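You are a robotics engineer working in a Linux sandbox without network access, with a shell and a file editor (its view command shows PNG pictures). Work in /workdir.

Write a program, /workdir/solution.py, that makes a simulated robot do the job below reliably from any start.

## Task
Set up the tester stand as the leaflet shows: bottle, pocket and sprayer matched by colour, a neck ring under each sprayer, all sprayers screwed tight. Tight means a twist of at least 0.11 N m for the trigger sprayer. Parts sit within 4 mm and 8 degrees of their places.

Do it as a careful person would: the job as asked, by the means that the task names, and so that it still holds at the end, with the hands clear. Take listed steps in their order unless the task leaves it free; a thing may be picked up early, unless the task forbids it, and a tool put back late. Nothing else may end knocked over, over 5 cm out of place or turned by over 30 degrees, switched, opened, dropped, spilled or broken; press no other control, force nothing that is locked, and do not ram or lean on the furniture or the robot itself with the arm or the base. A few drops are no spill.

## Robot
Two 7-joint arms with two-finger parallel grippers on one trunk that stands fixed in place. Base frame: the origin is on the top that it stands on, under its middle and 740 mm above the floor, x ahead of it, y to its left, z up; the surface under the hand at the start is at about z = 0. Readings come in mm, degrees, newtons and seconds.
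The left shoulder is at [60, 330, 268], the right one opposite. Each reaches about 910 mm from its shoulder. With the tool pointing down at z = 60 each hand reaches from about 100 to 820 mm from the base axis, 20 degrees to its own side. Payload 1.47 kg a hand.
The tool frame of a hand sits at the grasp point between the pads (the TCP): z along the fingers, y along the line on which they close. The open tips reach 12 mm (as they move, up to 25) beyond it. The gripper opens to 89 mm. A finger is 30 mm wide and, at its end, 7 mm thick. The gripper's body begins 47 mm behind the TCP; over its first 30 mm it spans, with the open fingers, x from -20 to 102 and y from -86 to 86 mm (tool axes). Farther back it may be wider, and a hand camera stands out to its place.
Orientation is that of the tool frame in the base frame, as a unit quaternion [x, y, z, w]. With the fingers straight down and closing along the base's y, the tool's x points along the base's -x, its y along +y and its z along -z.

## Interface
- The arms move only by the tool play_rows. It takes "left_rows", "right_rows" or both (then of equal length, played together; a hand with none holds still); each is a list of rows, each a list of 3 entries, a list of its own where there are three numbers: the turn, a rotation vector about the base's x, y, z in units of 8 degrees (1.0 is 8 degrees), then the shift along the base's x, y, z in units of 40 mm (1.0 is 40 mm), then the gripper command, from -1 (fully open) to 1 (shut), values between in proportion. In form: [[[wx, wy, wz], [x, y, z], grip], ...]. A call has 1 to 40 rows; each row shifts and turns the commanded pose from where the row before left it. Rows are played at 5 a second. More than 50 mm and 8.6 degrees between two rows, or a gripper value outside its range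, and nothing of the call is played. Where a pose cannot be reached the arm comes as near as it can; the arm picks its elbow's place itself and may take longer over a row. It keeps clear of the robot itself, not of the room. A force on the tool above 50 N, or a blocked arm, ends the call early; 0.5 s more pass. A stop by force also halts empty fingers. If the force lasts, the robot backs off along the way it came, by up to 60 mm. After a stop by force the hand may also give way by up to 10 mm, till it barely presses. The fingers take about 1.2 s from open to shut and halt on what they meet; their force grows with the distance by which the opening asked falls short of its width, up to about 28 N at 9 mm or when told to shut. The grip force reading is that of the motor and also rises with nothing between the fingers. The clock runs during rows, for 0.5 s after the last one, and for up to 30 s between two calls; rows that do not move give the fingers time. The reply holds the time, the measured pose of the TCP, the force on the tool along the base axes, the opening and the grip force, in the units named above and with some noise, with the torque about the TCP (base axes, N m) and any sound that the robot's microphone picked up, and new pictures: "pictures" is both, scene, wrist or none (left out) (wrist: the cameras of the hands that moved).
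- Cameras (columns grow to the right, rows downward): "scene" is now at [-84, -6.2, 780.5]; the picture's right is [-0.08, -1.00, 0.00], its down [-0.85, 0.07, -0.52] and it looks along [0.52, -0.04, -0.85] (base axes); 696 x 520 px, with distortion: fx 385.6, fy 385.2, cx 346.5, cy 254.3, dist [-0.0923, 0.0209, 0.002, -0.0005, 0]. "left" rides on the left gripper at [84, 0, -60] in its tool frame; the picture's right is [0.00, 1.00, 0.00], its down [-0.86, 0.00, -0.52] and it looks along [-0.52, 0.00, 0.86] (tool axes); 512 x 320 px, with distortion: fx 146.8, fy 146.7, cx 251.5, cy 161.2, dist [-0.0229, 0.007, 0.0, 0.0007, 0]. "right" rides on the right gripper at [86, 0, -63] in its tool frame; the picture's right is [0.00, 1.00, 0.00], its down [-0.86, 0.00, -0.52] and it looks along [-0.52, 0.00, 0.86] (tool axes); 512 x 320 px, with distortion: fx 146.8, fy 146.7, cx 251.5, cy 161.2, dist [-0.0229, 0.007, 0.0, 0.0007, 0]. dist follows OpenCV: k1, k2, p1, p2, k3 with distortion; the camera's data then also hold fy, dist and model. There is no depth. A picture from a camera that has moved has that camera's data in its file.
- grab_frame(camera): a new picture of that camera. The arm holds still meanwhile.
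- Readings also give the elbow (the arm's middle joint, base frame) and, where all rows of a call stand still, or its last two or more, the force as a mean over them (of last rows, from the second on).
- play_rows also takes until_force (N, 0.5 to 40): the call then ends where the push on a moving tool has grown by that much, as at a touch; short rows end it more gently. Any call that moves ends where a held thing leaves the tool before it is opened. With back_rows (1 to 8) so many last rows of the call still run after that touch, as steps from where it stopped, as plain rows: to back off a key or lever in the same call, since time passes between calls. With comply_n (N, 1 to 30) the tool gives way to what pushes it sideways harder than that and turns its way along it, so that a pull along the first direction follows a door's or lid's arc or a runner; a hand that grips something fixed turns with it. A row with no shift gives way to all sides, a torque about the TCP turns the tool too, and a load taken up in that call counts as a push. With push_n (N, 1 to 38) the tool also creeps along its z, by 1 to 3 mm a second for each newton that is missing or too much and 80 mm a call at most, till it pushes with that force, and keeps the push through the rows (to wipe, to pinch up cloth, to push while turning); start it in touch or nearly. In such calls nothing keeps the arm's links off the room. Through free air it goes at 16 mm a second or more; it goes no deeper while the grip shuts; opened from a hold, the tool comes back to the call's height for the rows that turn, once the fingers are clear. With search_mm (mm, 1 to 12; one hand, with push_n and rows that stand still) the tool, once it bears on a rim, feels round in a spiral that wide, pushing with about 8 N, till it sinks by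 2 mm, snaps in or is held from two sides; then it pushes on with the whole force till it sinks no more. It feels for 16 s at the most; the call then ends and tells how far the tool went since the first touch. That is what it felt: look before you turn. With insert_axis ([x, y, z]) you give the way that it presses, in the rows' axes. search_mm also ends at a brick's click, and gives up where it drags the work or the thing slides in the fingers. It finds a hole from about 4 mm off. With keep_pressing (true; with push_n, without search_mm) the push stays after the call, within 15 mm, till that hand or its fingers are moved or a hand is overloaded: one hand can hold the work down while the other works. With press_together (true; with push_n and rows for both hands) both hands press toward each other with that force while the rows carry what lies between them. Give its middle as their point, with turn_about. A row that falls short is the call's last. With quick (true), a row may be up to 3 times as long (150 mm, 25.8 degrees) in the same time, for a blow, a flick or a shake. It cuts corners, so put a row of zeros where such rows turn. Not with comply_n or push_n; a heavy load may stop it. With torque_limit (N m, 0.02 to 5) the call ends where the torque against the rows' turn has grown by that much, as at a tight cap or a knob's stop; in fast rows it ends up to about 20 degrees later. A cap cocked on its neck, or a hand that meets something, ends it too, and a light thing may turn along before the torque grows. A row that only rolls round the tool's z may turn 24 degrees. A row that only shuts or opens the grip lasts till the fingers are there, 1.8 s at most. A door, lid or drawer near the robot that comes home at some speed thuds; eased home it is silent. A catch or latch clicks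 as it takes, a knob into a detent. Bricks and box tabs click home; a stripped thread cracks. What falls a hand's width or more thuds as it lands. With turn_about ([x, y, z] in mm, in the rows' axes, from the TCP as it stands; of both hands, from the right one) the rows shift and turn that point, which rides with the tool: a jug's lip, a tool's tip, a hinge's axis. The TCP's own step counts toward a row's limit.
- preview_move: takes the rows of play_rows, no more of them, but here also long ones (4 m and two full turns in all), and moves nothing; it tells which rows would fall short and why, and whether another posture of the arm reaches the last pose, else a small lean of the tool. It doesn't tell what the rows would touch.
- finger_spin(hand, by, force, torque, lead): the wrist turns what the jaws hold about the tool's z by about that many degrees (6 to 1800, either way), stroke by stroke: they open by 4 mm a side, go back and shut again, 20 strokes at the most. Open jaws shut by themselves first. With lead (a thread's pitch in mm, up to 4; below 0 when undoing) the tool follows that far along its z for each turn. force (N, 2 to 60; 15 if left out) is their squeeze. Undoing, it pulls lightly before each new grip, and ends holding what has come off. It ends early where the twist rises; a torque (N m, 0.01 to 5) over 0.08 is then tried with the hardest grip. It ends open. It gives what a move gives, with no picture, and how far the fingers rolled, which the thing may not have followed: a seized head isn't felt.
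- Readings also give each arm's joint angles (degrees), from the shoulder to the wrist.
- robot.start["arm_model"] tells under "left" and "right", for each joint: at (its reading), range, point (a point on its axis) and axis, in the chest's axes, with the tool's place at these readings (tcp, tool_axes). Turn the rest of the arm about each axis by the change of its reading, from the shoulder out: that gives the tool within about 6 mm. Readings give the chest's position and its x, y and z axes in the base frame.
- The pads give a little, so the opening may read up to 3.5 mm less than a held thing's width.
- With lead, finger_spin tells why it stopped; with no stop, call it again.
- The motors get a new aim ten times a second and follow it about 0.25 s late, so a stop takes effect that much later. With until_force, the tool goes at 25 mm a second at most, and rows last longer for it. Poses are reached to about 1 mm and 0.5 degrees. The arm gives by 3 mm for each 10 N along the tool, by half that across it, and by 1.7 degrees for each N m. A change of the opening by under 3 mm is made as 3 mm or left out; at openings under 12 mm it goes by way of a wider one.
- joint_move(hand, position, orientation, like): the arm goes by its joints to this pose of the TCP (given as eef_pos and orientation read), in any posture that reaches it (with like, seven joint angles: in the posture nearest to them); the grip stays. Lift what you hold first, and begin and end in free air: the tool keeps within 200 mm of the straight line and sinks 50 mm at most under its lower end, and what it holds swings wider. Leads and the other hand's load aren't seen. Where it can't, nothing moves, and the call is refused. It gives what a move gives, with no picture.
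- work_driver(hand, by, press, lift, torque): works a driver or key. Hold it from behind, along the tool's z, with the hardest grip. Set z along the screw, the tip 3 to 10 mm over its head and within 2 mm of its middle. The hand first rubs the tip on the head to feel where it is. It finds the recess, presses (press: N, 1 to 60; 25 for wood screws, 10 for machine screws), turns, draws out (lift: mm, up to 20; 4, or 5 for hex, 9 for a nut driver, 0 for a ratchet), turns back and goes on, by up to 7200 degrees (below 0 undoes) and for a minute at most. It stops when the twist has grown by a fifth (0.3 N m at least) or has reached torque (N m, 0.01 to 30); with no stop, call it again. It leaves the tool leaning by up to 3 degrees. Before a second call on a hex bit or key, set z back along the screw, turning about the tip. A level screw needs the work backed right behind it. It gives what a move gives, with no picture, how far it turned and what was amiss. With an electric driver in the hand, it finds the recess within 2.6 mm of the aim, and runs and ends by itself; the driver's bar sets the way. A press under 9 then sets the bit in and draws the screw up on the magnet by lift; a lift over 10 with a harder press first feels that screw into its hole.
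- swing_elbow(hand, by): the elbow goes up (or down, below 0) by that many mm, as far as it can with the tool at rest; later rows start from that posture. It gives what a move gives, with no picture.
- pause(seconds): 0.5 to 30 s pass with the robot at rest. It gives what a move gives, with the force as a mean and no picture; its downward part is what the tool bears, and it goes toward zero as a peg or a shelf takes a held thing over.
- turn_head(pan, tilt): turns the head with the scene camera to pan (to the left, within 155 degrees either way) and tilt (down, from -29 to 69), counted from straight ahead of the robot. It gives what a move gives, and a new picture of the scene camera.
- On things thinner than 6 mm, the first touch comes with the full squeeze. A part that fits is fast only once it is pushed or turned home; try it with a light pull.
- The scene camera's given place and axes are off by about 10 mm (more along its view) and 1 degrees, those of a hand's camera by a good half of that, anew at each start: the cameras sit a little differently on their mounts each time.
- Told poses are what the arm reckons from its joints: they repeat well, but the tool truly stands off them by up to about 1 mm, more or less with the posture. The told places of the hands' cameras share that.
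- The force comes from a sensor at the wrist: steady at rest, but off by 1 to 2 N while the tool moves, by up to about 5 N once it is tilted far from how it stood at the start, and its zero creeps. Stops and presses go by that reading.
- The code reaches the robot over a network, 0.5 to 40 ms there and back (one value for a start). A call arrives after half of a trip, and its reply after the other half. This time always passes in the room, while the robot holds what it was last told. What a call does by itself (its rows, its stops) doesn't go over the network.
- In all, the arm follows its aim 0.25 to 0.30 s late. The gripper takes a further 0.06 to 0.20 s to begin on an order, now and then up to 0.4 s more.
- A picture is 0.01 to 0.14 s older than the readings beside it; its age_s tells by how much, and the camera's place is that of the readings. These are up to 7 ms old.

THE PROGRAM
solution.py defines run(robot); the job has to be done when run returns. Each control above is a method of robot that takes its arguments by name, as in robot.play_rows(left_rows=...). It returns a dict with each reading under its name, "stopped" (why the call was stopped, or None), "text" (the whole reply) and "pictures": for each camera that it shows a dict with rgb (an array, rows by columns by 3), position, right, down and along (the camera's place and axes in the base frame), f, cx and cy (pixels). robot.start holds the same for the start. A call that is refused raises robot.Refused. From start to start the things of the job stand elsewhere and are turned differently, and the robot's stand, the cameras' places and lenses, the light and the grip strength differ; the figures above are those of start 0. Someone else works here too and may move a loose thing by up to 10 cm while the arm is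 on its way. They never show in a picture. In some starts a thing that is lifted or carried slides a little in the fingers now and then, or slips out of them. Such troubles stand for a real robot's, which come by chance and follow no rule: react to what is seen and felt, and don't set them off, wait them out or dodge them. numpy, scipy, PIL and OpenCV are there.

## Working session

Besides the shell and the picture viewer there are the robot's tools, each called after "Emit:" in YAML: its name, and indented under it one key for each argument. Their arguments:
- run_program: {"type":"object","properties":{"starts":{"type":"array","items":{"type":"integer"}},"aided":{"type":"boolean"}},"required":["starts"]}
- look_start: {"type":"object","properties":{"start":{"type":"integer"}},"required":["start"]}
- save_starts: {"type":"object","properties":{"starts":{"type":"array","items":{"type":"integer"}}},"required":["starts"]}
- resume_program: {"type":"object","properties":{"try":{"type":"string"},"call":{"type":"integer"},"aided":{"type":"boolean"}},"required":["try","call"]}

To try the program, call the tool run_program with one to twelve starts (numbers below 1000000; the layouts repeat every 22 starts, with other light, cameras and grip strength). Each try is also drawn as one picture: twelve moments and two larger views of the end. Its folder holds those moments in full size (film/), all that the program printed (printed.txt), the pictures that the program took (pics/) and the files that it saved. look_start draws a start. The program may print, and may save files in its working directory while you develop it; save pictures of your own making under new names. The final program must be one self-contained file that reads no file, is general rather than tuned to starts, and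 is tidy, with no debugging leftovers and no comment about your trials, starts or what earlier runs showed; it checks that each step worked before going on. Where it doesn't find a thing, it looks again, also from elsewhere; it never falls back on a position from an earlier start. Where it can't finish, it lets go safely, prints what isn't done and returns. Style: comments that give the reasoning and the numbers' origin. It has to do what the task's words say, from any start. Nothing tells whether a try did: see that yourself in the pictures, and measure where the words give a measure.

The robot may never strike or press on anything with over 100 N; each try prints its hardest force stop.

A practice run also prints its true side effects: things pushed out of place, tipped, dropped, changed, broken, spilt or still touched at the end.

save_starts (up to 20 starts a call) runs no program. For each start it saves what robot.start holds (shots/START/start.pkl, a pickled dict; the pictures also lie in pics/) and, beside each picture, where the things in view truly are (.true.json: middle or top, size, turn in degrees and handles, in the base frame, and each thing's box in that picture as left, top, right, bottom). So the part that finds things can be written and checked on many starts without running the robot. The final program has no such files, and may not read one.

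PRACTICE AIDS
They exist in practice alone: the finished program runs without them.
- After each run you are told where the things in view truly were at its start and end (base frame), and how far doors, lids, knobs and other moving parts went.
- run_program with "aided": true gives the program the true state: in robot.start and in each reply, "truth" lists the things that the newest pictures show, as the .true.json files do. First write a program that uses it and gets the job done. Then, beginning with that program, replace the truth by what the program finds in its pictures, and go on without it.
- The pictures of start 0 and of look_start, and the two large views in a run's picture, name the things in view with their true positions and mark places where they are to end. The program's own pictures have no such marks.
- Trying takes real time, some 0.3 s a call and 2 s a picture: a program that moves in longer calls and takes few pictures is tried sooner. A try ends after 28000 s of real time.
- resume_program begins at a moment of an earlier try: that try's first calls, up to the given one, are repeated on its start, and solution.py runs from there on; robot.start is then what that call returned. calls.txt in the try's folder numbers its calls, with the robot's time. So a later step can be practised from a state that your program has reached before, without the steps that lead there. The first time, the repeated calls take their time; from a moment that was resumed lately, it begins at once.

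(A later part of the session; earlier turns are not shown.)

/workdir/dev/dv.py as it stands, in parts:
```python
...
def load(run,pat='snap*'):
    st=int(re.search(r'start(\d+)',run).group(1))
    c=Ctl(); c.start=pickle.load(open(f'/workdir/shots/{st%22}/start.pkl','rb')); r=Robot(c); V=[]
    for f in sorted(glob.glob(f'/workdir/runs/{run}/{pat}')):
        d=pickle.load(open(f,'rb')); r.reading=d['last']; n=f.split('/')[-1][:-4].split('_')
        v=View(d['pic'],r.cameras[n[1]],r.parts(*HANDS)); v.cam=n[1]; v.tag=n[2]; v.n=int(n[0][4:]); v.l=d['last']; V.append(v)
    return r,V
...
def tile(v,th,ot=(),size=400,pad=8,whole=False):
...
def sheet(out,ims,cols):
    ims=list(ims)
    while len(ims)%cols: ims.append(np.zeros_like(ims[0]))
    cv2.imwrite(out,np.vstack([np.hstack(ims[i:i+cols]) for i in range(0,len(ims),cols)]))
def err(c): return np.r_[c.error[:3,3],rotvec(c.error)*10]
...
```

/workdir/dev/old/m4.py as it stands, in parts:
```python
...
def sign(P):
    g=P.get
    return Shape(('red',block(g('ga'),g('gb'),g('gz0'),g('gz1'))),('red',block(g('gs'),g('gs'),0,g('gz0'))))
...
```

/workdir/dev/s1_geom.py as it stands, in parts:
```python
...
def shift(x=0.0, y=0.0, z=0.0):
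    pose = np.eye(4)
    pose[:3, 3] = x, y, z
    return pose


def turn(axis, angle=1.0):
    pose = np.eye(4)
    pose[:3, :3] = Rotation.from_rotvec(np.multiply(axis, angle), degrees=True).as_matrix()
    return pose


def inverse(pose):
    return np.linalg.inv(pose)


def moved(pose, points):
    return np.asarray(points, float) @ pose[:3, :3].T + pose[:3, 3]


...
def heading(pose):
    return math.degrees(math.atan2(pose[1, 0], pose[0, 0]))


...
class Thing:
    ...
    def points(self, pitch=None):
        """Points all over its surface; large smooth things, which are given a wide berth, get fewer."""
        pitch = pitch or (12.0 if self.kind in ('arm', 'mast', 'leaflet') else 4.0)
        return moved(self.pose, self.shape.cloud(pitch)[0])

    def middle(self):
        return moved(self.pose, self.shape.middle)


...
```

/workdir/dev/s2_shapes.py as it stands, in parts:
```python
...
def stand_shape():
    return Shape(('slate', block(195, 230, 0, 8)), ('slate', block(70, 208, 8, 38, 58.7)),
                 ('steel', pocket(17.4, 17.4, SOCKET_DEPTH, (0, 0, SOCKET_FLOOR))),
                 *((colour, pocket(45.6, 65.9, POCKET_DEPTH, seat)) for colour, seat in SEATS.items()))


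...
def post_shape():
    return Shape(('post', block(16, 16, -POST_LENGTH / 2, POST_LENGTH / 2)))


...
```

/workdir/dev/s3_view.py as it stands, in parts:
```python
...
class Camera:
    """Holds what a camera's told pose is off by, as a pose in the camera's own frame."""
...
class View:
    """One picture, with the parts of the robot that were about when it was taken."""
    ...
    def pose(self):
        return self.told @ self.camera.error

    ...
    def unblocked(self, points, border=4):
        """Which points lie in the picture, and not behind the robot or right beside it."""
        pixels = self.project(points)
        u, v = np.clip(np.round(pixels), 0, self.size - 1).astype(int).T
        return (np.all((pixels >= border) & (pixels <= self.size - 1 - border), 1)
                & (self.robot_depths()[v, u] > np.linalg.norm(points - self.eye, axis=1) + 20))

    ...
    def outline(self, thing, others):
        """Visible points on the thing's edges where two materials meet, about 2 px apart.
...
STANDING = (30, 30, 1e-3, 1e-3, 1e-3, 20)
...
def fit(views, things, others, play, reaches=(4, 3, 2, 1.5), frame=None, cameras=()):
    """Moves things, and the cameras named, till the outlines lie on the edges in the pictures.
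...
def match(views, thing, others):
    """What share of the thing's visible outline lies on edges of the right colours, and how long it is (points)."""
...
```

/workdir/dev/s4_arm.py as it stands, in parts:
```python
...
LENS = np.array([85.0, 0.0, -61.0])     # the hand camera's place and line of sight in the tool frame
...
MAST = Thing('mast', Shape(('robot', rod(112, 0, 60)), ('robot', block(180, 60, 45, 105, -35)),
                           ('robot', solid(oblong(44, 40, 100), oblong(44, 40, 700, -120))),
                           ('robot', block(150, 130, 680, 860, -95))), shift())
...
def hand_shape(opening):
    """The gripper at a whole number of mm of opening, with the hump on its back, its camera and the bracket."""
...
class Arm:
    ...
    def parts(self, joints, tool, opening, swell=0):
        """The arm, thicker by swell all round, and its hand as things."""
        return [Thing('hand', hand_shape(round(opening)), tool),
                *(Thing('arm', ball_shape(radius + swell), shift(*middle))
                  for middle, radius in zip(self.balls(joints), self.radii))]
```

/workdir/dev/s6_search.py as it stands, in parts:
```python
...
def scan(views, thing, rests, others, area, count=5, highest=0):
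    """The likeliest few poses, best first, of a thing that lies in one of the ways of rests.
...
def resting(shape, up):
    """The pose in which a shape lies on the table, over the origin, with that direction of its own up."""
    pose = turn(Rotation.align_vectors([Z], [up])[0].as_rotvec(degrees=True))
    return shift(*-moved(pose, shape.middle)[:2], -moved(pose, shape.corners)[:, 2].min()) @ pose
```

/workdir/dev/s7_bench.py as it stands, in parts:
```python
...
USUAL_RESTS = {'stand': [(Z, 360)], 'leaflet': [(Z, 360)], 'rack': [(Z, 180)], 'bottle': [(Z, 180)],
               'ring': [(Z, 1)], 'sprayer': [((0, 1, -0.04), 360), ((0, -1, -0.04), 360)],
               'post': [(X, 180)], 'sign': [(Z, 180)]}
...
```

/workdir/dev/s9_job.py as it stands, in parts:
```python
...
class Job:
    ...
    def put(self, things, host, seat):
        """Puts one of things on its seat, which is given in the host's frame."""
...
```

Emit:
run_program:
  starts: [23,24]

```text
start 23: the program ran to its end; ended at 1630 s after 860 calls; force stops 0; side effects: none; picture: runs/037_start23/film.png
truly, at the start (base frame, mm): spray bottle middle [309.0, 147.0, 80.0], turned 60.0 degrees; neck ring middle [338.0, -225.0, 9.0], turned -7.0 degrees; spray bottle middle [357.0, 445.0, 80.0], turned 164.0 degrees; neck ring middle [331.0, -306.0, 9.0], turned -151.0 degrees; spray bottle middle [420.0, 136.0, 80.0], turned -134.0 degrees; neck ring middle [269.0, -378.0, 9.0], turned 62.0 degrees; spray bottle middle [329.0, 294.0, 80.0], turned -141.0 degrees; neck ring middle [300.0, -489.0, 9.0], turned 43.0 degrees; square post middle [220.0, 15.0, 8.0], turned -86.0 degrees; tester sign middle [85.0, 181.0, 45.0], turned 49.0 degrees; trigger sprayer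 middle [354.0, -370.0, 18.0], turned -61.0 degrees; trigger sprayer middle [442.0, -209.0, 21.0], turned 148.0 degrees; trigger sprayer middle [410.0, -527.0, 18.0], turned 169.0 degrees; trigger sprayer middle [506.0, -314.0, 18.0], turned -58.0 degrees; leaflet middle [677.0, 350.0, 133.0], turned -92.0 degrees
truly, at the end (base frame, mm): spray bottle middle [458.0, 8.0, 118.0], turned 88.0 degrees; neck ring middle [458.0, 8.0, 173.0], turned -1.0 degrees; spray bottle middle [458.0, -108.0, 118.0], turned 87.0 degrees; neck ring middle [459.0, -107.0, 173.0], turned 179.0 degrees; spray bottle middle [342.0, 8.0, 88.0], turned -92.0 degrees; neck ring middle [342.0, 7.0, 143.0], turned 122.0 degrees; spray bottle middle [342.0, -108.0, 88.0], turned 87.0 degrees; neck ring middle [342.0, -109.0, 143.0], turned 94.0 degrees; square post middle [221.0, 13.0, 8.0], turned -80.0 degrees; tester sign middle [85.0, 181.0, 45.0], turned 49.0 degrees; trigger sprayer middle [450.0, 8.0, 158.0], turned -95.0 degrees; trigger sprayer middle [450.0, -108.0, 158.0], turned -88.0 degrees; trigger sprayer middle [334.0, 7.0, 128.0], turned -89.0 degrees; trigger sprayer middle [334.0, -109.0, 128.0], turned -87.0 degrees
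Stopped: the left hand touched something on its way to the post. Not done: the post in its socket; the sign on the post.

start 24: the program ran to its end; ended at 1654 s after 914 calls; force stops 0; side effects: none; picture: runs/037_start24/film.png
truly, at the start (base frame, mm): spray bottle middle [339.0, 250.0, 80.0], turned -114.0 degrees; neck ring middle [303.0, -175.0, 9.0], turned 32.0 degrees; spray bottle middle [360.0, 452.0, 80.0], turned -162.0 degrees; neck ring middle [233.0, -251.0, 9.0], turned 99.0 degrees; spray bottle middle [514.0, 249.0, 80.0], turned -63.0 degrees; neck ring middle [196.0, -361.0, 9.0], turned -167.0 degrees; spray bottle middle [238.0, 328.0, 80.0], turned -32.0 degrees; neck ring middle [321.0, -372.0, 9.0], turned 54.0 degrees; square post middle [240.0, 25.0, 8.0], turned -91.0 degrees; tester sign middle [143.0, 102.0, 45.0], turned -102.0 degrees; trigger sprayer middle [323.0, -293.0, 18.0], turned 5.0 degrees; trigger sprayer middle [411.0, -120.0, 18.0], turned 168.0 degrees; trigger sprayer middle [427.0, -433.0, 15.0], turned -120.0 degrees; trigger sprayer middle [422.0, -220.0, 96.0], turned -90.0 degrees
truly, at the end (base frame, mm): spray bottle middle [458.0, 108.0, 118.0], turned -93.0 degrees; neck ring middle [459.0, 108.0, 173.0], turned 52.0 degrees; spray bottle middle [458.0, -8.0, 118.0], turned 87.0 degrees; neck ring middle [459.0, -9.0, 173.0], turned 121.0 degrees; spray bottle middle [342.0, 108.0, 88.0], turned -93.0 degrees; neck ring middle [341.0, -7.0, 143.0], turned -120.0 degrees; spray bottle middle [342.0, -8.0, 88.0], turned -93.0 degrees; neck ring middle [343.0, 108.0, 143.0], turned 144.0 degrees; square post middle [400.0, 50.0, 133.0], turned 90.0 degrees; tester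 sign middle [400.0, 50.0, 283.0], turned -89.0 degrees; trigger sprayer middle [450.0, 108.0, 158.0], turned -91.0 degrees; trigger sprayer middle [450.0, -9.0, 158.0], turned -89.0 degrees; trigger sprayer middle [334.0, 107.0, 128.0], turned -88.0 degrees; trigger sprayer middle [334.0, -7.0, 128.0], turned -92.0 degrees
```

```bash
cd /workdir/runs/037_start23; ls; ls pics | tail -30 | tr '\n' ' '; wc -l calls.txt; tail -150 calls.txt | cut -c1-120 | head -70
```

```text
calls.txt
film
film.png
pics
printed.txt
solution.py
713_left.json 713_left.png 720_right.json 720_right.png 737_left.json 737_left.png 756_right.json 756_right.png 760_left.json 760_left.png 836_left.json 836_left.png 841_left.json 841_left.png 844_left.json 844_left.png 853_left.json 853_left.png 863_left.json 863_left.png 874_left.json 874_left.png 884_left.json 884_left.png 894_left.json 894_left.png 905_left.json 905_left.png 913_left.json 913_left.png 860 calls.txt
711 1306.2 s pause
712 1307.2 s pause
713 1308.8 s play_rows
714 1309.8 s pause
715 1310.9 s pause
716 1311.9 s pause
717 1312.9 s pause
718 1318.9 s play_rows
719 1320.8 s play_rows
720 1323.8 s play_rows
721 1325.3 s play_rows
722 1327.0 s play_rows
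723 1328.8 s play_rows
724 1334.4 s play_rows
725 1336.3 s play_rows
726 1339.5 s play_rows
727 1341.0 s play_rows
728 1342.8 s play_rows
729 1343.9 s play_rows
730 1345.6 s play_rows
731 1351.2 s play_rows
732 1353.1 s play_rows
733 1356.2 s play_rows
734 1357.7 s play_rows
735 1359.2 s play_rows
736 1360.4 s play_rows
737 1362.3 s play_rows
738 1367.9 s play_rows
739 1369.9 s play_rows
740 1373.0 s play_rows
741 1374.5 s play_rows
742 1376.3 s play_rows
743 1378.0 s play_rows
744 1383.6 s play_rows
745 1385.5 s play_rows
746 1388.6 s play_rows
747 1390.2 s play_rows
748 1391.9 s play_rows
749 1393.0 s play_rows
750 1394.8 s play_rows
751 1399.2 s play_rows
752 1400.3 s play_rows
753 1401.4 s play_rows
754 1402.6 s play_rows
755 1403.7 s play_rows
756 1404.7 s pause
757 1405.8 s pause
758 1406.8 s pause
759 1407.8 s pause
760 1408.9 s play_rows
761 1409.9 s pause
762 1410.9 s pause
763 1412.0 s pause
764 1413.0 s pause
765 1414.1 s play_rows
766 1415.1 s pause
767 1416.1 s pause
768 1417.2 s pause
769 1418.2 s pause
770 1419.3 s play_rows
771 1420.3 s pause
772 1421.3 s pause
773 1422.3 s pause
774 1423.3 s pause
775 1425.3 s play_rows
776 1427.0 s play_rows
777 1427.1 s grab_frame
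778 1430.8 s play_rows
779 1433.0 s joint_move
780 1435.1 s joint_move
```

View /workdir/runs/037_start23/film.png

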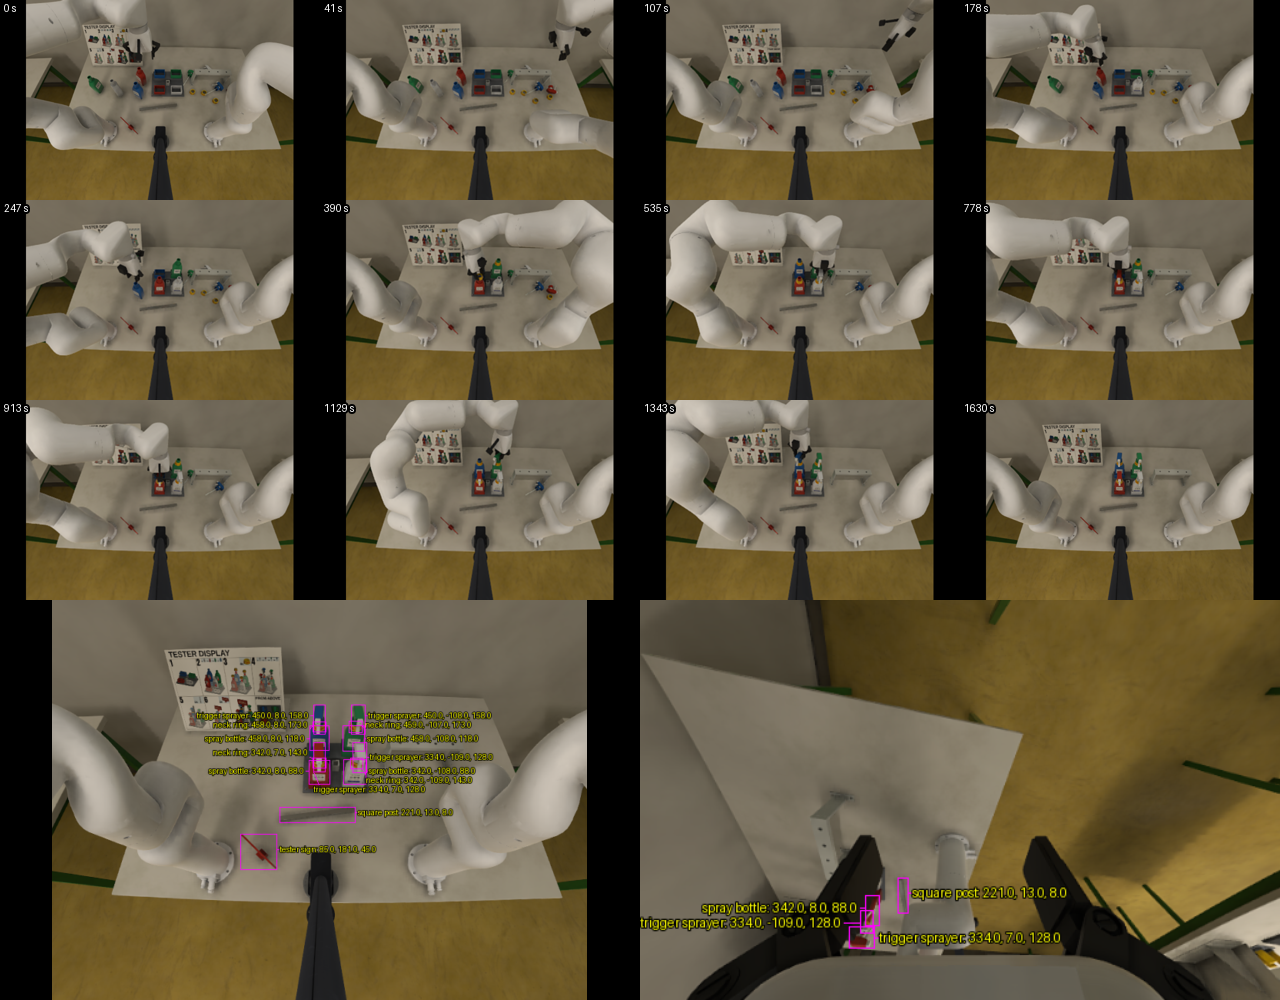

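```bash
cd /workdir/runs/037_start23; tail -84 calls.txt | awk '{printf "%s:%s:%s ", $1,$2,substr($4,1,5)}'; echo; cat pics/841_left.json | head -c 700; cd /workdir/dev; cat dv.py | cut -c1-220; python - <<'E'
import cv2,numpy as np
n=[841,844,853,863,874,884,894,905,913]
im=[cv2.imread(f'/workdir/runs/037_start23/pics/{k}_left.png') for k in n]
cv2.imwrite('/workdir/v/a.png',np.vstack([np.hstack(im[i:i+3]) for i in (0,3,6)]))
E
```

```text
777:1427.1:grab_ 778:1430.8:play_ 779:1433.0:joint 780:1435.1:joint 781:1437.2:play_ 782:1437.2:grab_ 783:1441.5:play_ 784:1443.1:play_ 785:1443.1:grab_ 786:1444.9:play_ 787:1446.1:play_ 788:1448.5:play_ 789:1450.0:play_ 790:1452.5:pause 791:1457.2:play_ 792:1460.6:play_ 793:1462.6:play_ 794:1462.6:grab_ 795:1464.4:play_ 796:1465.5:play_ 797:1467.9:play_ 798:1469.5:play_ 799:1472.0:pause 800:1475.8:play_ 801:1478.0:play_ 802:1479.1:joint 803:1481.0:play_ 804:1481.0:grab_ 805:1482.9:play_ 806:1484.1:play_ 807:1486.5:play_ 808:1488.0:play_ 809:1490.5:pause 810:1498.7:play_ 811:1500.9:play_ 812:1502.8:joint 813:1505.5:play_ 814:1505.5:grab_ 815:1507.3:play_ 816:1508.5:play_ 817:1510.9:play_ 818:1512.4:play_ 819:1514.9:pause 820:1518.9:play_ 821:1521.1:play_ 822:1525.4:joint 823:1527.3:play_ 824:1527.3:grab_ 825:1529.2:play_ 826:1530.3:play_ 827:1532.7:play_ 828:1534.2:play_ 829:1536.8:pause 830:1550.2:play_ 831:1552.5:play_ 832:1553.6:joint 833:1555.5:play_ 834:1555.5:grab_ 835:1557.4:play_ 836:1558.5:play_ 837:1560.9:play_ 838:1562.4:play_ 839:1565.0:pause 840:1578.2:play_ 841:1580.4:play_ 842:1584.7:joint 843:1586.6:play_ 844:1586.6:grab_ 845:1588.5:play_ 846:1589.6:play_ 847:1592.0:play_ 848:1593.5:play_ 849:1596.0:pause 850:1611.6:play_ 851:1613.4:play_ 852:1613.4:grab_ 853:1615.3:play_ 854:1616.4:play_ 855:1618.8:play_ 856:1620.4:play_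 857:1622.9:pause 858:1625.1:play_ 859:1627.3:joint 860:1630.1:joint 
{"position": [248.1, -68.3, 170.8], "right": [-0.9757, -0.2191, 0.0046], "down": [-0.1847, 0.8335, 0.5207], "along": [-0.118, 0.5072, -0.8537], "f": 146.8, "cx": 251.5, "cy": 161.2, "fy": 146.7, "dist": [-0.0229, 0.007, 0.0, 0.0007, 0], "model": "radial", "age_s": 0.047}# dev helpers for the final modules
from s9_job import *
from s2_shapes import *
import pickle,glob,time,re
np.set_printoptions(precision=1,suppress=True,linewidth=160)
class Ctl:
    class Refused(Exception): pass
def load(run,pat='snap*'):
    st=int(re.search(r'start(\d+)',run).group(1))
    c=Ctl(); c.start=pickle.load(open(f'/workdir/shots/{st%22}/start.pkl','rb')); r=Robot(c); V=[]
    for f in sorted(glob.glob(f'/workdir/runs/{run}/{pat}')):
        d=pickle.load(open(f,'rb')); r.reading=d['last']; n=f.split('/')[-1][:-4].split('_')
        v=View(d['pic'],r.cameras[n[1]],r.parts(*HANDS)); v.cam=n[1]; v.tag=n[2]; v.n=int(n[0][4:]); v.l=d['last']; V.append(v)
    return r,V
def truth(st):
    import json
    return json.load(open(f'/workdir/shots/{st%22}/pics/000_scene.true.json'))['things']
def tile(v,th,ot=(),size=400,pad=8,whole=False):
    ot=list(ot); o=[v.outline(t,ot+th[:i]+th[i+1:]) for i,t in enumerate(th)]
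    uv=np.vstack([a[1] for a in o]); nr=np.vstack([a[2] for a in o]); ex=np.vstack([a[3] for a in o])
    off,w=v.find_edges(uv,nr,ex,1.5) if len(uv) else (np.zeros(0),np.zeros(0))
    box=uv if len(uv)>3 else np.clip(v.project(th[0].points()),0,v.size)
    c=(box.min(0)+box.max(0))/2; h=(box.max(0)-box.min(0)).max()/2+pad; H=size
    if whole: c=v.size/2; h=v.size[0]/2; H=int(size*320/512)
    k=size/2/h*(1 if v.size[0]>600 else -1); m=np.array([size,H])/2
    im=cv2.warpAffine(np.clip(v.image[:,:,::-1]*190,0,255).astype(np.uint8),np.array([[k,0,m[0]-k*c[0]],[0,k,m[1]-k*c[1]]]),(size,H),flags=cv2.INTER_CUBIC)
    for p,g in zip(m+k*(uv-c),(w>0.4)&(np.abs(off)<0.9)): cv2.circle(im,(int(p[0]*16),int(p[1]*16)),12 if abs(k)<3 else 18,(255,0,255) if g else (255,255,0),-1,cv2.LINE_AA,4)
    cv2.putText(im,f'{getattr(v,"n","")} {th[0].name}',(3,12),0,0.4,(0,0,255),1)
    return im
def sheet(out,ims,cols):
    ims=list(ims)
    while len(ims)%cols: ims.append(np.zeros_like(ims[0]))
    cv2.imwrite(out,np.vstack([np.hstack(ims[i:i+cols]) for i in range(0,len(ims),cols)]))
def err(c): return np.r_[c.error[:3,3],rotvec(c.error)*10]
def state(run,n):
    """bench and view as they were at log number n"""
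    f=glob.glob(f'/workdir/runs/{run}/snap{n-1:03d}*')[0]; d=pickle.load(open(f,'rb')); st=int(re.search(r'start(\d+)',run).group(1))
    c=Ctl(); c.start=pickle.load(open(f'/workdir/shots/{st%22}/start.pkl','rb')); r=Robot(c); r.reading=d['last']; b=Bench(r); s=d['state']
    for t,p in zip(b.things,s['poses']): t.pose=p
    for k,e in s['cams'].items(): r.cameras[k].error=e
    b.grips={h:(b.things[i],g) for h,(i,g) in s['grips'].items()}; b.fixed={b.things[i] for i in s['fixed']}
    r.asked=dict(s['asked'])
    cam=f.split('/')[-1].split('_')[1]; v=View(d['pic'],r.cameras[cam],r.parts(*HANDS)); v.n=n; v.cam=cam; DEBUG.truth=d['truth']
    return r,b,v
def setjoints(r,h,j,opening=None):
    p=r.arms[h].tool(j); r.reading=dict(r.reading); r.reading[h+'_joint angles']=list(j); r.reading[h+'_eef_pos']=list(p[:3,3]); r.reading[h+'_orientation']=Rotation.from_matrix(p[:3,:3]).as_quat().tolist()
    if opening is not None: r.reading[h+'_grip_width']=opening
def why(sp,P,op,margin,load=None,tag=''):
    arm=sp.arm
    if P is None: print('  ',tag,'track fails'); return False
    for k,q in enumerate(P):
        if sp.admits([q],op,margin,load): continue
        balls,radii,pose=arm.balls(q),arm.radii,arm.tool(q); column,lower=slice(len(COLUMN)),slice(-len(LOWER_ARM),None)
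        hand=moved(pose,carried_points(op,load,4.)); near=np.vstack([np.c_[hand,np.full(len(hand),3.)],np.c_[balls[lower],radii[lower]]])
        g=[sp.gap(balls[i:i+1],radii[i]) for i in range(column.stop,len(balls))]; d,i=sp.tree.query(hand)
        print('  ',tag,f'{k}/{len(P)}',q,'column %.0f arm %.0f (ball %d) hand %.1f at'%((cdist(near[:,:3],balls[column])-near[:,3:]-radii[column]).min(),min(g),np.argmin(g)+column.stop,d.min()),sp.tree.data[i[d.argmin()]
    return True
def whyroute(sp,j,goal,op,load=None):
    arm=sp.arm; start=arm.tool(j); print('goal',goal[:3,3],arm.posture(goal),sp.fits(goal,op,3,load))
    hang=max(-(carried_points(op,load,10.)@p[2,:3]).min() for p in (start,goal))
    for height in OVERHEAD+hang+np.array([0,40,80,120,170]):
        first,last=(p if p[2,3]>=height else arm.drawn_in(raised(p,height-p[2,3])) for p in (start,goal))
        over=arm.posture(last); print(' h %.0f'%height,over,sp.fits(first,op,15,load),sp.fits(last,op,15,load))
        if over is None: continue
        why(sp,arm.track(over,leg(last,goal)),op,3,load,'down'); T=arm.track(j,leg(start,first)); why(sp,T,op,1,load,'up')
        if T: why(sp,np.linspace(T[-1],over,2+int(np.abs((over-T[-1])/SWING_STEP).max())),op,15,load,'swing')
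```

View /workdir/v/a.png

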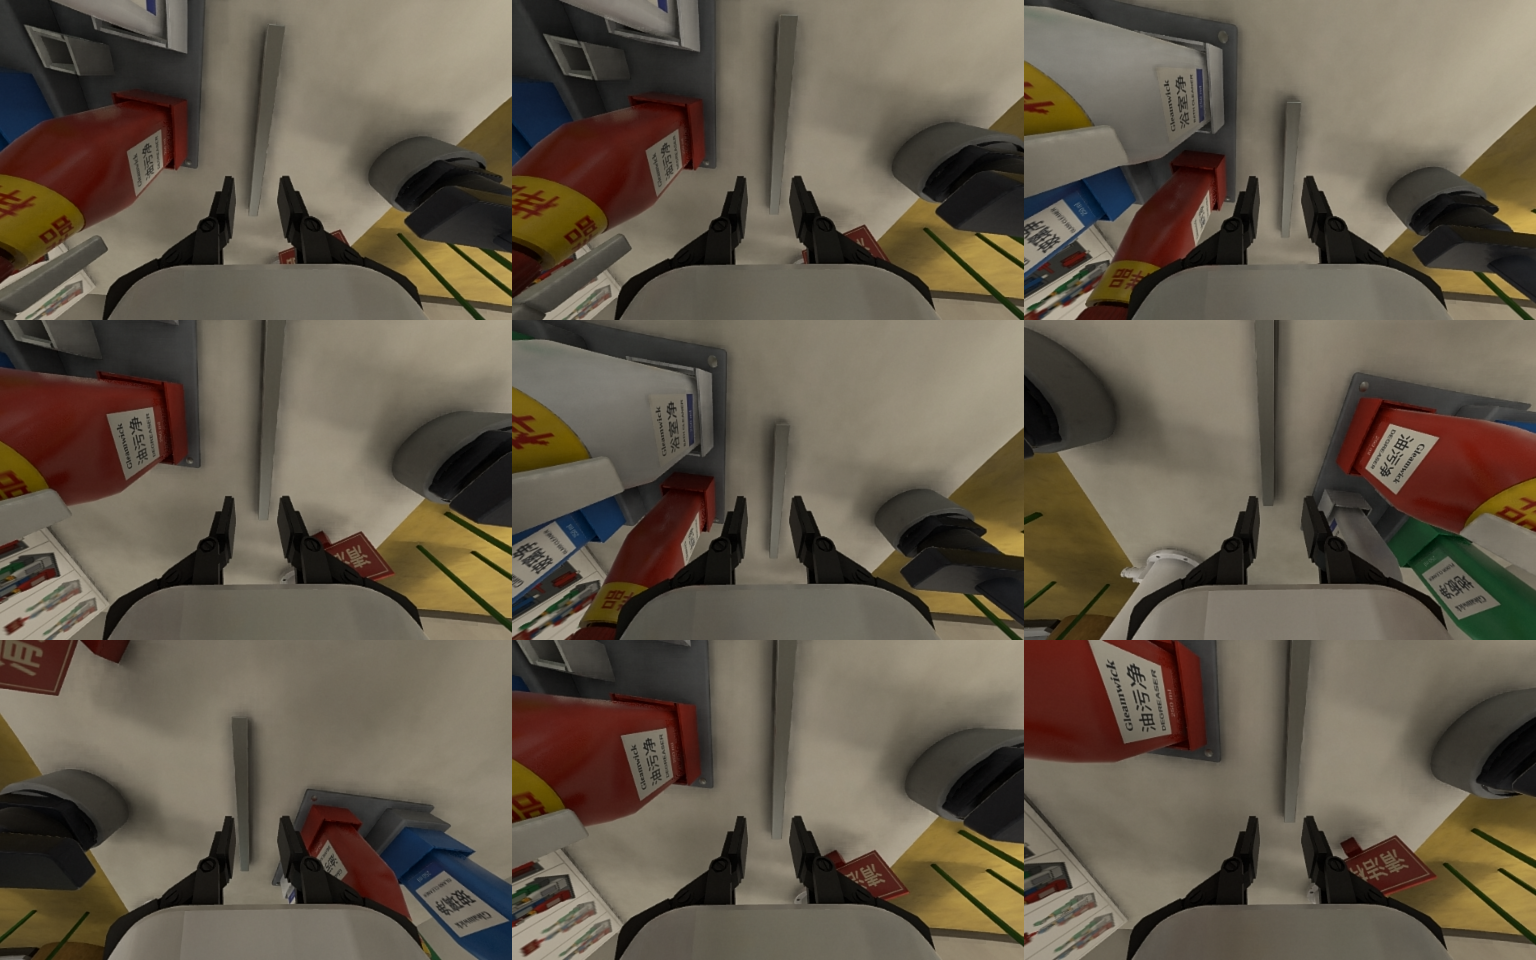

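```bash
cd /workdir/dev; export OMP_NUM_THREADS=1; cat > offl.py <<'E'
# views from the pictures of a final-build run
from dv import *
import json
def views_of(run,nums=None):
    cams={k:Camera() for k in ('left','right','scene')}; V=[]
    for f in sorted(glob.glob(f'/workdir/runs/{run}/pics/*.png')):
        n,cam=f.split('/')[-1][:-4].split('_'); n=int(n)
        if nums is not None and n not in nums: continue
        p=json.load(open(f[:-4]+'.json')); p['rgb']=cv2.imread(f)[...,::-1].copy(); parts=[MAST]
        if cam!='scene':
            told=shift(*p['position']); told[:3,:3]=np.array([p['right'],p['down'],p['along']]).T
            c=shift(*LENS); c[:3,:3]=np.array([[0,1,0],[-.856,0,-.517],[-.517,0,.856]]).T
            parts.append(Thing('hand',hand_shape(38),told@inverse(c)))
        v=View(p,cams[cam],parts); v.n=n; v.cam=cam; v.tool=parts[-1].pose; V.append(v)
    return V
E
python - <<'E'
from offl import *
V=views_of('037_start23')
print([(v.n,v.cam[0]) for v in V[:18]])
L=[v for v in V if v.cam=='left']
st=Thing('stand',stand_shape(),shift(400,-50,0))
fit([v for v in L if v.n<90][:7],[st],[],STANDING,(8,6,4,3,2,1.5),cameras=[L[0].camera]); print(st.pose[:3,3],heading(st.pose),err(L[0].camera))
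post=Thing('post',post_shape()); rest=resting(post.shape,X); ims=[]
for v in L[-9:]:
    true=post.put(shift(221,13)@turn(Z,-80)@rest)
    best=None
    for yaw in (-86,-80,4,10):
        t=post.put(shift(221,13)@turn(Z,yaw)@rest); fit([v],[t],[st],STANDING,(5,4,3,2,1.5)); q=match([v],t,[st])[0]
        if best is None or q>best[0]: best=q,t
    q,t=best
    aim=moved(v.tool,Z*(80+0)); d=t.pose[:3,2]; n=np.cross(d,Z)
    print(v.n,'fit',t.middle(),round(np.degrees(np.arctan2(d[1],d[0])),1),round(q,2),'aim',aim,'side %.1f'%((aim-t.middle())@n),'toolx',round(heading(v.tool),1))
    # the pose the program had
    res=[]
    for s in (-16,-12,-8,8,12,16):
        u=t.put(shift(*n*s)@t.pose); fit([v],[u],[st],np.minimum(STANDING,(5,5,.7,1.5,1.5,5)),(5,4,3,2,1.5)); res.append('%.0f>%.0f/%.2f'%(s,(u.middle()-t.middle())@n,match([v],u,[st])[0]))
    print('    ',*res)
E
```

```text
[(0, 'l'), (0, 'r'), (0, 's'), (8, 's'), (12, 'l'), (14, 'l'), (18, 'l'), (20, 'l'), (26, 'l'), (33, 'r'), (36, 'r'), (40, 'r'), (42, 'r'), (48, 'r'), (53, 'r'), (61, 'r'), (70, 'l'), (77, 'l')]
[399.8 -49.6  -0. ] -0.012121159309481508 [ -4.8   4.7 -10.7  -1.4   3.9   2.8]
841 fit [220.6  12.8   8. ] 98.6 0.63 aim [228.7  15.1  30.2] side 8.3 toolx -77.3
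     -16>-18/0.33 -12>-10/0.29 -8>-5/0.34 8>8/0.43 12>16/0.70 16>16/0.70
844 fit [220.6  13.3   8. ] 98.6 0.61 aim [235.   22.   29.7] side 15.6 toolx -80.9
     -16>-19/0.36 -12>-13/0.27 -8>-6/0.34 8>8/0.46 12>11/0.48 16>16/0.69
853 fit [220.7  10.9   8. ] 98.4 0.66 aim [245.3 -47.   30.2] side 15.8 toolx -81.4
     -16>-18/0.38 -12>-14/0.28 -8>-2/0.49 8>8/0.55 12>16/0.70 16>16/0.70
863 fit [222.   14.5   8. ] 99.7 0.57 aim [230.   54.4  29.9] side 14.6 toolx -81.4
     -16>-19/0.31 -12>-12/0.24 -8>-7/0.28 8>9/0.46 12>15/0.68 16>15/0.68
874 fit [222.4  11.2   8. ] 99.5 0.49 aim [246.6 -50.2  30.3] side 13.8 toolx -81.4
     -16>-17/0.27 -12>-13/0.32 -8>-2/0.61 8>12/0.51 12>14/0.75 16>14/0.75
884 fit [221.2  15.4   8. ] 98.2 0.75 aim [245.  -49.6  30.1] side 14.3 toolx 98.6
     -16>-18/0.34 -12>-13/0.25 -8>-6/0.31 8>6/0.34 12>16/0.74 16>16/0.74
894 fit [221.5  12.2   8. ] 98.0 0.72 aim [231.6  56.5  29.4] side 16.2 toolx 98.2
     -16>-17/0.40 -12>-17/0.40 -8>-0/0.72 8>4/0.45 12>16/0.67 16>16/0.69
905 fit [222.5  13.8   8. ] 99.6 0.58 aim [231.4  54.8  30.4] side 15.6 toolx -82.1
     -16>-18/0.25 -12>-11/0.30 -8>-7/0.24 8>8/0.43 12>14/0.72 16>14/0.71
913 fit [222.6  14.    8. ] 99.7 0.54 aim [226.6  89.4  29.9] side 16.5 toolx -81.6
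     -16>-20/0.34 -12>-11/0.22 -8>-8/0.29 8>8/0.50 12>14/0.74 16>14/0.74
```

```bash
cd /workdir/dev; export OMP_NUM_THREADS=1; python - <<'E'
from offl import *
V=views_of('037_start23'); L=[v for v in V if v.cam=='left']
st=Thing('stand',stand_shape(),shift(400,-50,0))
fit([v for v in L if v.n<90][:7],[st],[],STANDING,(8,6,4,3,2,1.5),cameras=[L[0].camera])
post=Thing('post',post_shape()); rest=resting(post.shape,X); ims=[]
print(rest.round(2))
for v in (L[-9],L[-7],L[-4]):
    t=post.put(shift(221,13)@turn(Z,-81)@rest)
    if abs(t.pose[1,2])<.5: t=post.put(shift(221,13)@turn(Z,9)@rest)
    fit([v],[t],[st],STANDING,(5,4,3,2,1.5)); n=np.cross(t.pose[:3,2],Z); n*=np.sign(n[0])
    u=t.put(shift(*n*16)@t.pose); fit([v],[u],[st],STANDING,(5,4,3,2,1.5))
    ims+=[tile(v,[t],[st],500),tile(v,[u],[st],500)]
    print(t.middle(),u.middle(),match([v],t,[st]),match([v],u,[st]),v.grain)
sheet('/workdir/v/a.png',ims[::2]+ims[1::2],3)
E
```

```text
[[ 0.  0. -1.  0.]
 [ 0.  1.  0.  0.]
 [ 1.  0.  0.  8.]
 [ 0.  0.  0.  1.]]
[220.6  12.7   8. ] [236.3  14.5   8. ] (0.6342982497251634, 309) (0.6927064615912503, 212) 0.012612534
[220.7  10.9   8. ] [236.4  12.6   8. ] (0.6587679109385802, 223) (0.7051627936554984, 152) 0.010746889
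[221.2  15.4   8. ] [236.9  18.8   8. ] (0.7475895021168747, 242) (0.7314051235509893, 159) 0.010504309
```

View /workdir/v/a.png

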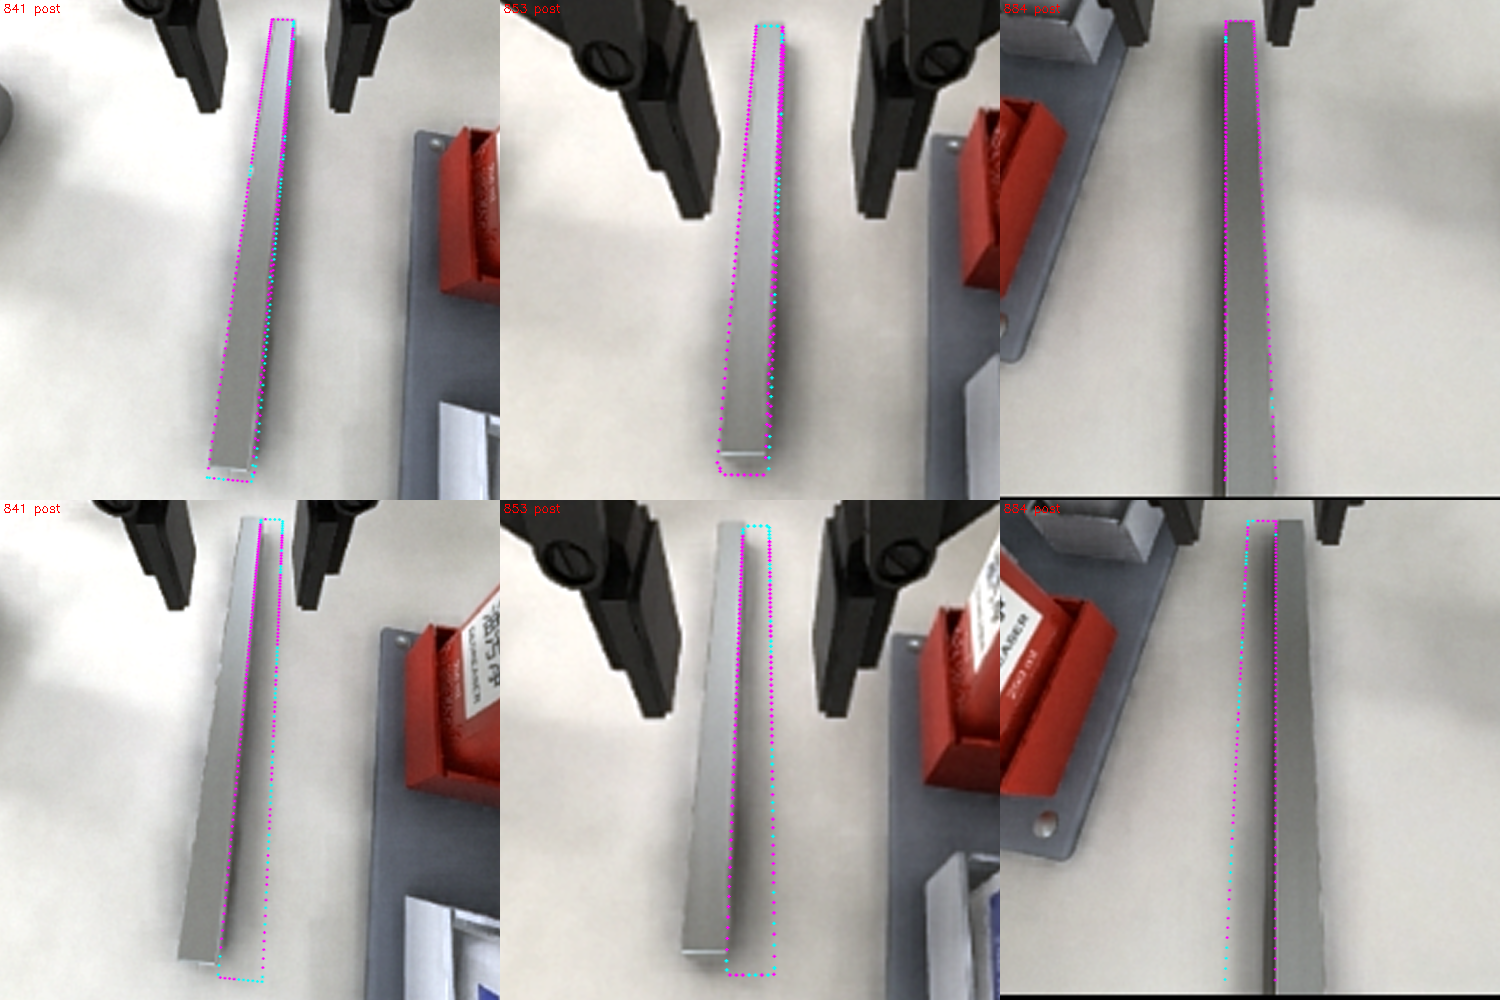

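```bash
cd /workdir/dev; export OMP_NUM_THREADS=1; python - <<'E'
from offl import *
V=views_of('037_start23'); L=[v for v in V if v.cam=='left']; R=[v for v in V if v.cam=='right']
st=Thing('stand',stand_shape(),shift(400,-50,0))
S=[v for v in V if 10<v.n<80 and v.cam!='scene']
fit(S,[st],[],STANDING,(8,6,4,3,2,1.5),cameras=[L[0].camera,R[0].camera])
post=Thing('post',post_shape()); rest=resting(post.shape,X)
def sh(t,views): d=t.pose[:3,2]; return f'{t.middle()} {np.degrees(np.arctan2(d[1],d[0]))%180:.1f} q {match(views,t,[st])[0]:.2f}'
t=post.put(shift(221,13)@turn(Z,99)@rest); fit(S,[t],[st],STANDING,(5,4,3,2,1.5)); print('survey',sh(t,S))
for g in scan(S[:10],post,USUAL_RESTS['post'],[st],((100,350),(-150,150))):
    u=post.put(g); a=sh(u,S); views=sorted(S[:10],key=lambda v:-len(v.outline(u,[st])[0]))[:6]; fit(views,[u],[st],STANDING,(5,4,3,2,1.5)); print(a,'->',sh(u,views))
for v in V:
    if v.n>80 and v.cam!='scene' and v.unblocked(t.points()).mean()>0.8:
        u=t.put(t.pose); fit([v],[u],[st],(5,5,1e-3,1e-3,1e-3,5),(5,4,3,2,1.5)); print(v.n,v.cam[0],sh(u,[v]),end=' | ')
print()
print(open('/workdir/runs/037_start23/calls.txt').read().split('\n')[775])
E
```

```text
survey [220.4  15.3   8. ] 98.4 q 0.70
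[228.  14.   8.] 95.0 q 0.43 -> [227.6  15.4   8. ] 94.0 q 0.52
[232.  14.   8.] 98.6 q 0.43 -> [236.6  15.7   8. ] 98.1 q 0.65
[228.   6.   8.] 87.6 q 0.38 -> [227.9  15.4   8. ] 93.8 q 0.52
[228. -14.   8.] 84.0 q 0.30 -> [229.1 -18.5   8. ] 90.1 q 0.41
[ 256. -106.    8.] 105.9 q 0.26 -> [ 253.6 -101.2    8. ] 101.4 q 0.28
86 l [221.6  14.8   8. ] 98.0 q 0.58 | 97 l [219.2  15.4   8. ] 98.4 q 0.53 | 108 l [218.8  15.    8. ] 98.4 q 0.47 | 113 l [220.6  15.3   8. ] 98.2 q 0.84 | 123 l [220.1  15.    8. ] 98.1 q 0.27 | 134 l [221.4  14.8   8. ] 98.5 q 0.55 | 138 l [220.9  14.1   8. ] 97.9 q 0.48 | 163 l [220.2  15.4   8. ] 98.3 q 0.87 | 227 r [221.3  14.3   8. ] 98.2 q 0.47 | 237 r [221.7  14.    8. ] 98.1 q 0.45 | 242 r [221.2  14.3   8. ] 98.3 q 0.72 | 251 r [222.2  13.9   8. ] 97.8 q 0.54 | 262 r [222.1  14.5   8. ] 98.3 q 0.58 | 268 r [221.   15.3   8. ] 98.2 q 0.77 | 277 r [221.3  17.9   8. ] 98.5 q 0.39 | 288 r [221.  15.   8.] 98.6 q 0.51 | 309 l [221.7  14.9   8. ] 98.2 q 0.70 | 326 r [229.6  16.1   8. ] 98.1 q 0.62 | 329 l [220.5  13.3   8. ] 98.2 q 0.80 | 400 l [220.   15.9   8. ] 98.4 q 0.71 | 441 r [220.4  14.7   8. ] 98.1 q 0.61 | 447 l [220.2  15.3   8. ] 98.4 q 0.81 | 472 l [220.2  15.8   8. ] 98.5 q 0.50 | 489 l [220.4  15.4   8. ] 98.3 q 0.54 | 504 l [220.5  15.6   8. ] 98.4 q 0.52 | 568 l [220.4  15.    8. ] 98.4 q 0.69 | 601 l [221.4  16.1   8. ] 98.2 q 0.64 | 621 r [221.   15.8   8. ] 97.3 q 0.49 | 624 l [219.4  15.2   8. ] 98.6 q 0.16 | 737 l [221.2  16.3   8. ] 98.4 q 0.35 | 756 r [221.5  14.4   8. ] 98.8 q 0.49 | 841 l [220.3  15.5   8. ] 98.6 q 0.65 | 844 l [220.1  15.9   8. ] 98.6 q 0.64 | 853 l [219.6  18.3   8. ] 98.5 q 0.66 | 863 l [221.9  14.7   8. ] 99.7 q 0.56 | 874 l [219.6  17.2   8. ] 98.2 q 0.60 | 894 l [221.4  12.5   8. ] 98.1 q 0.72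 | 905 l [221.  14.   8.] 98.4 q 0.64 | 
776 1427.0 s play_rows
```

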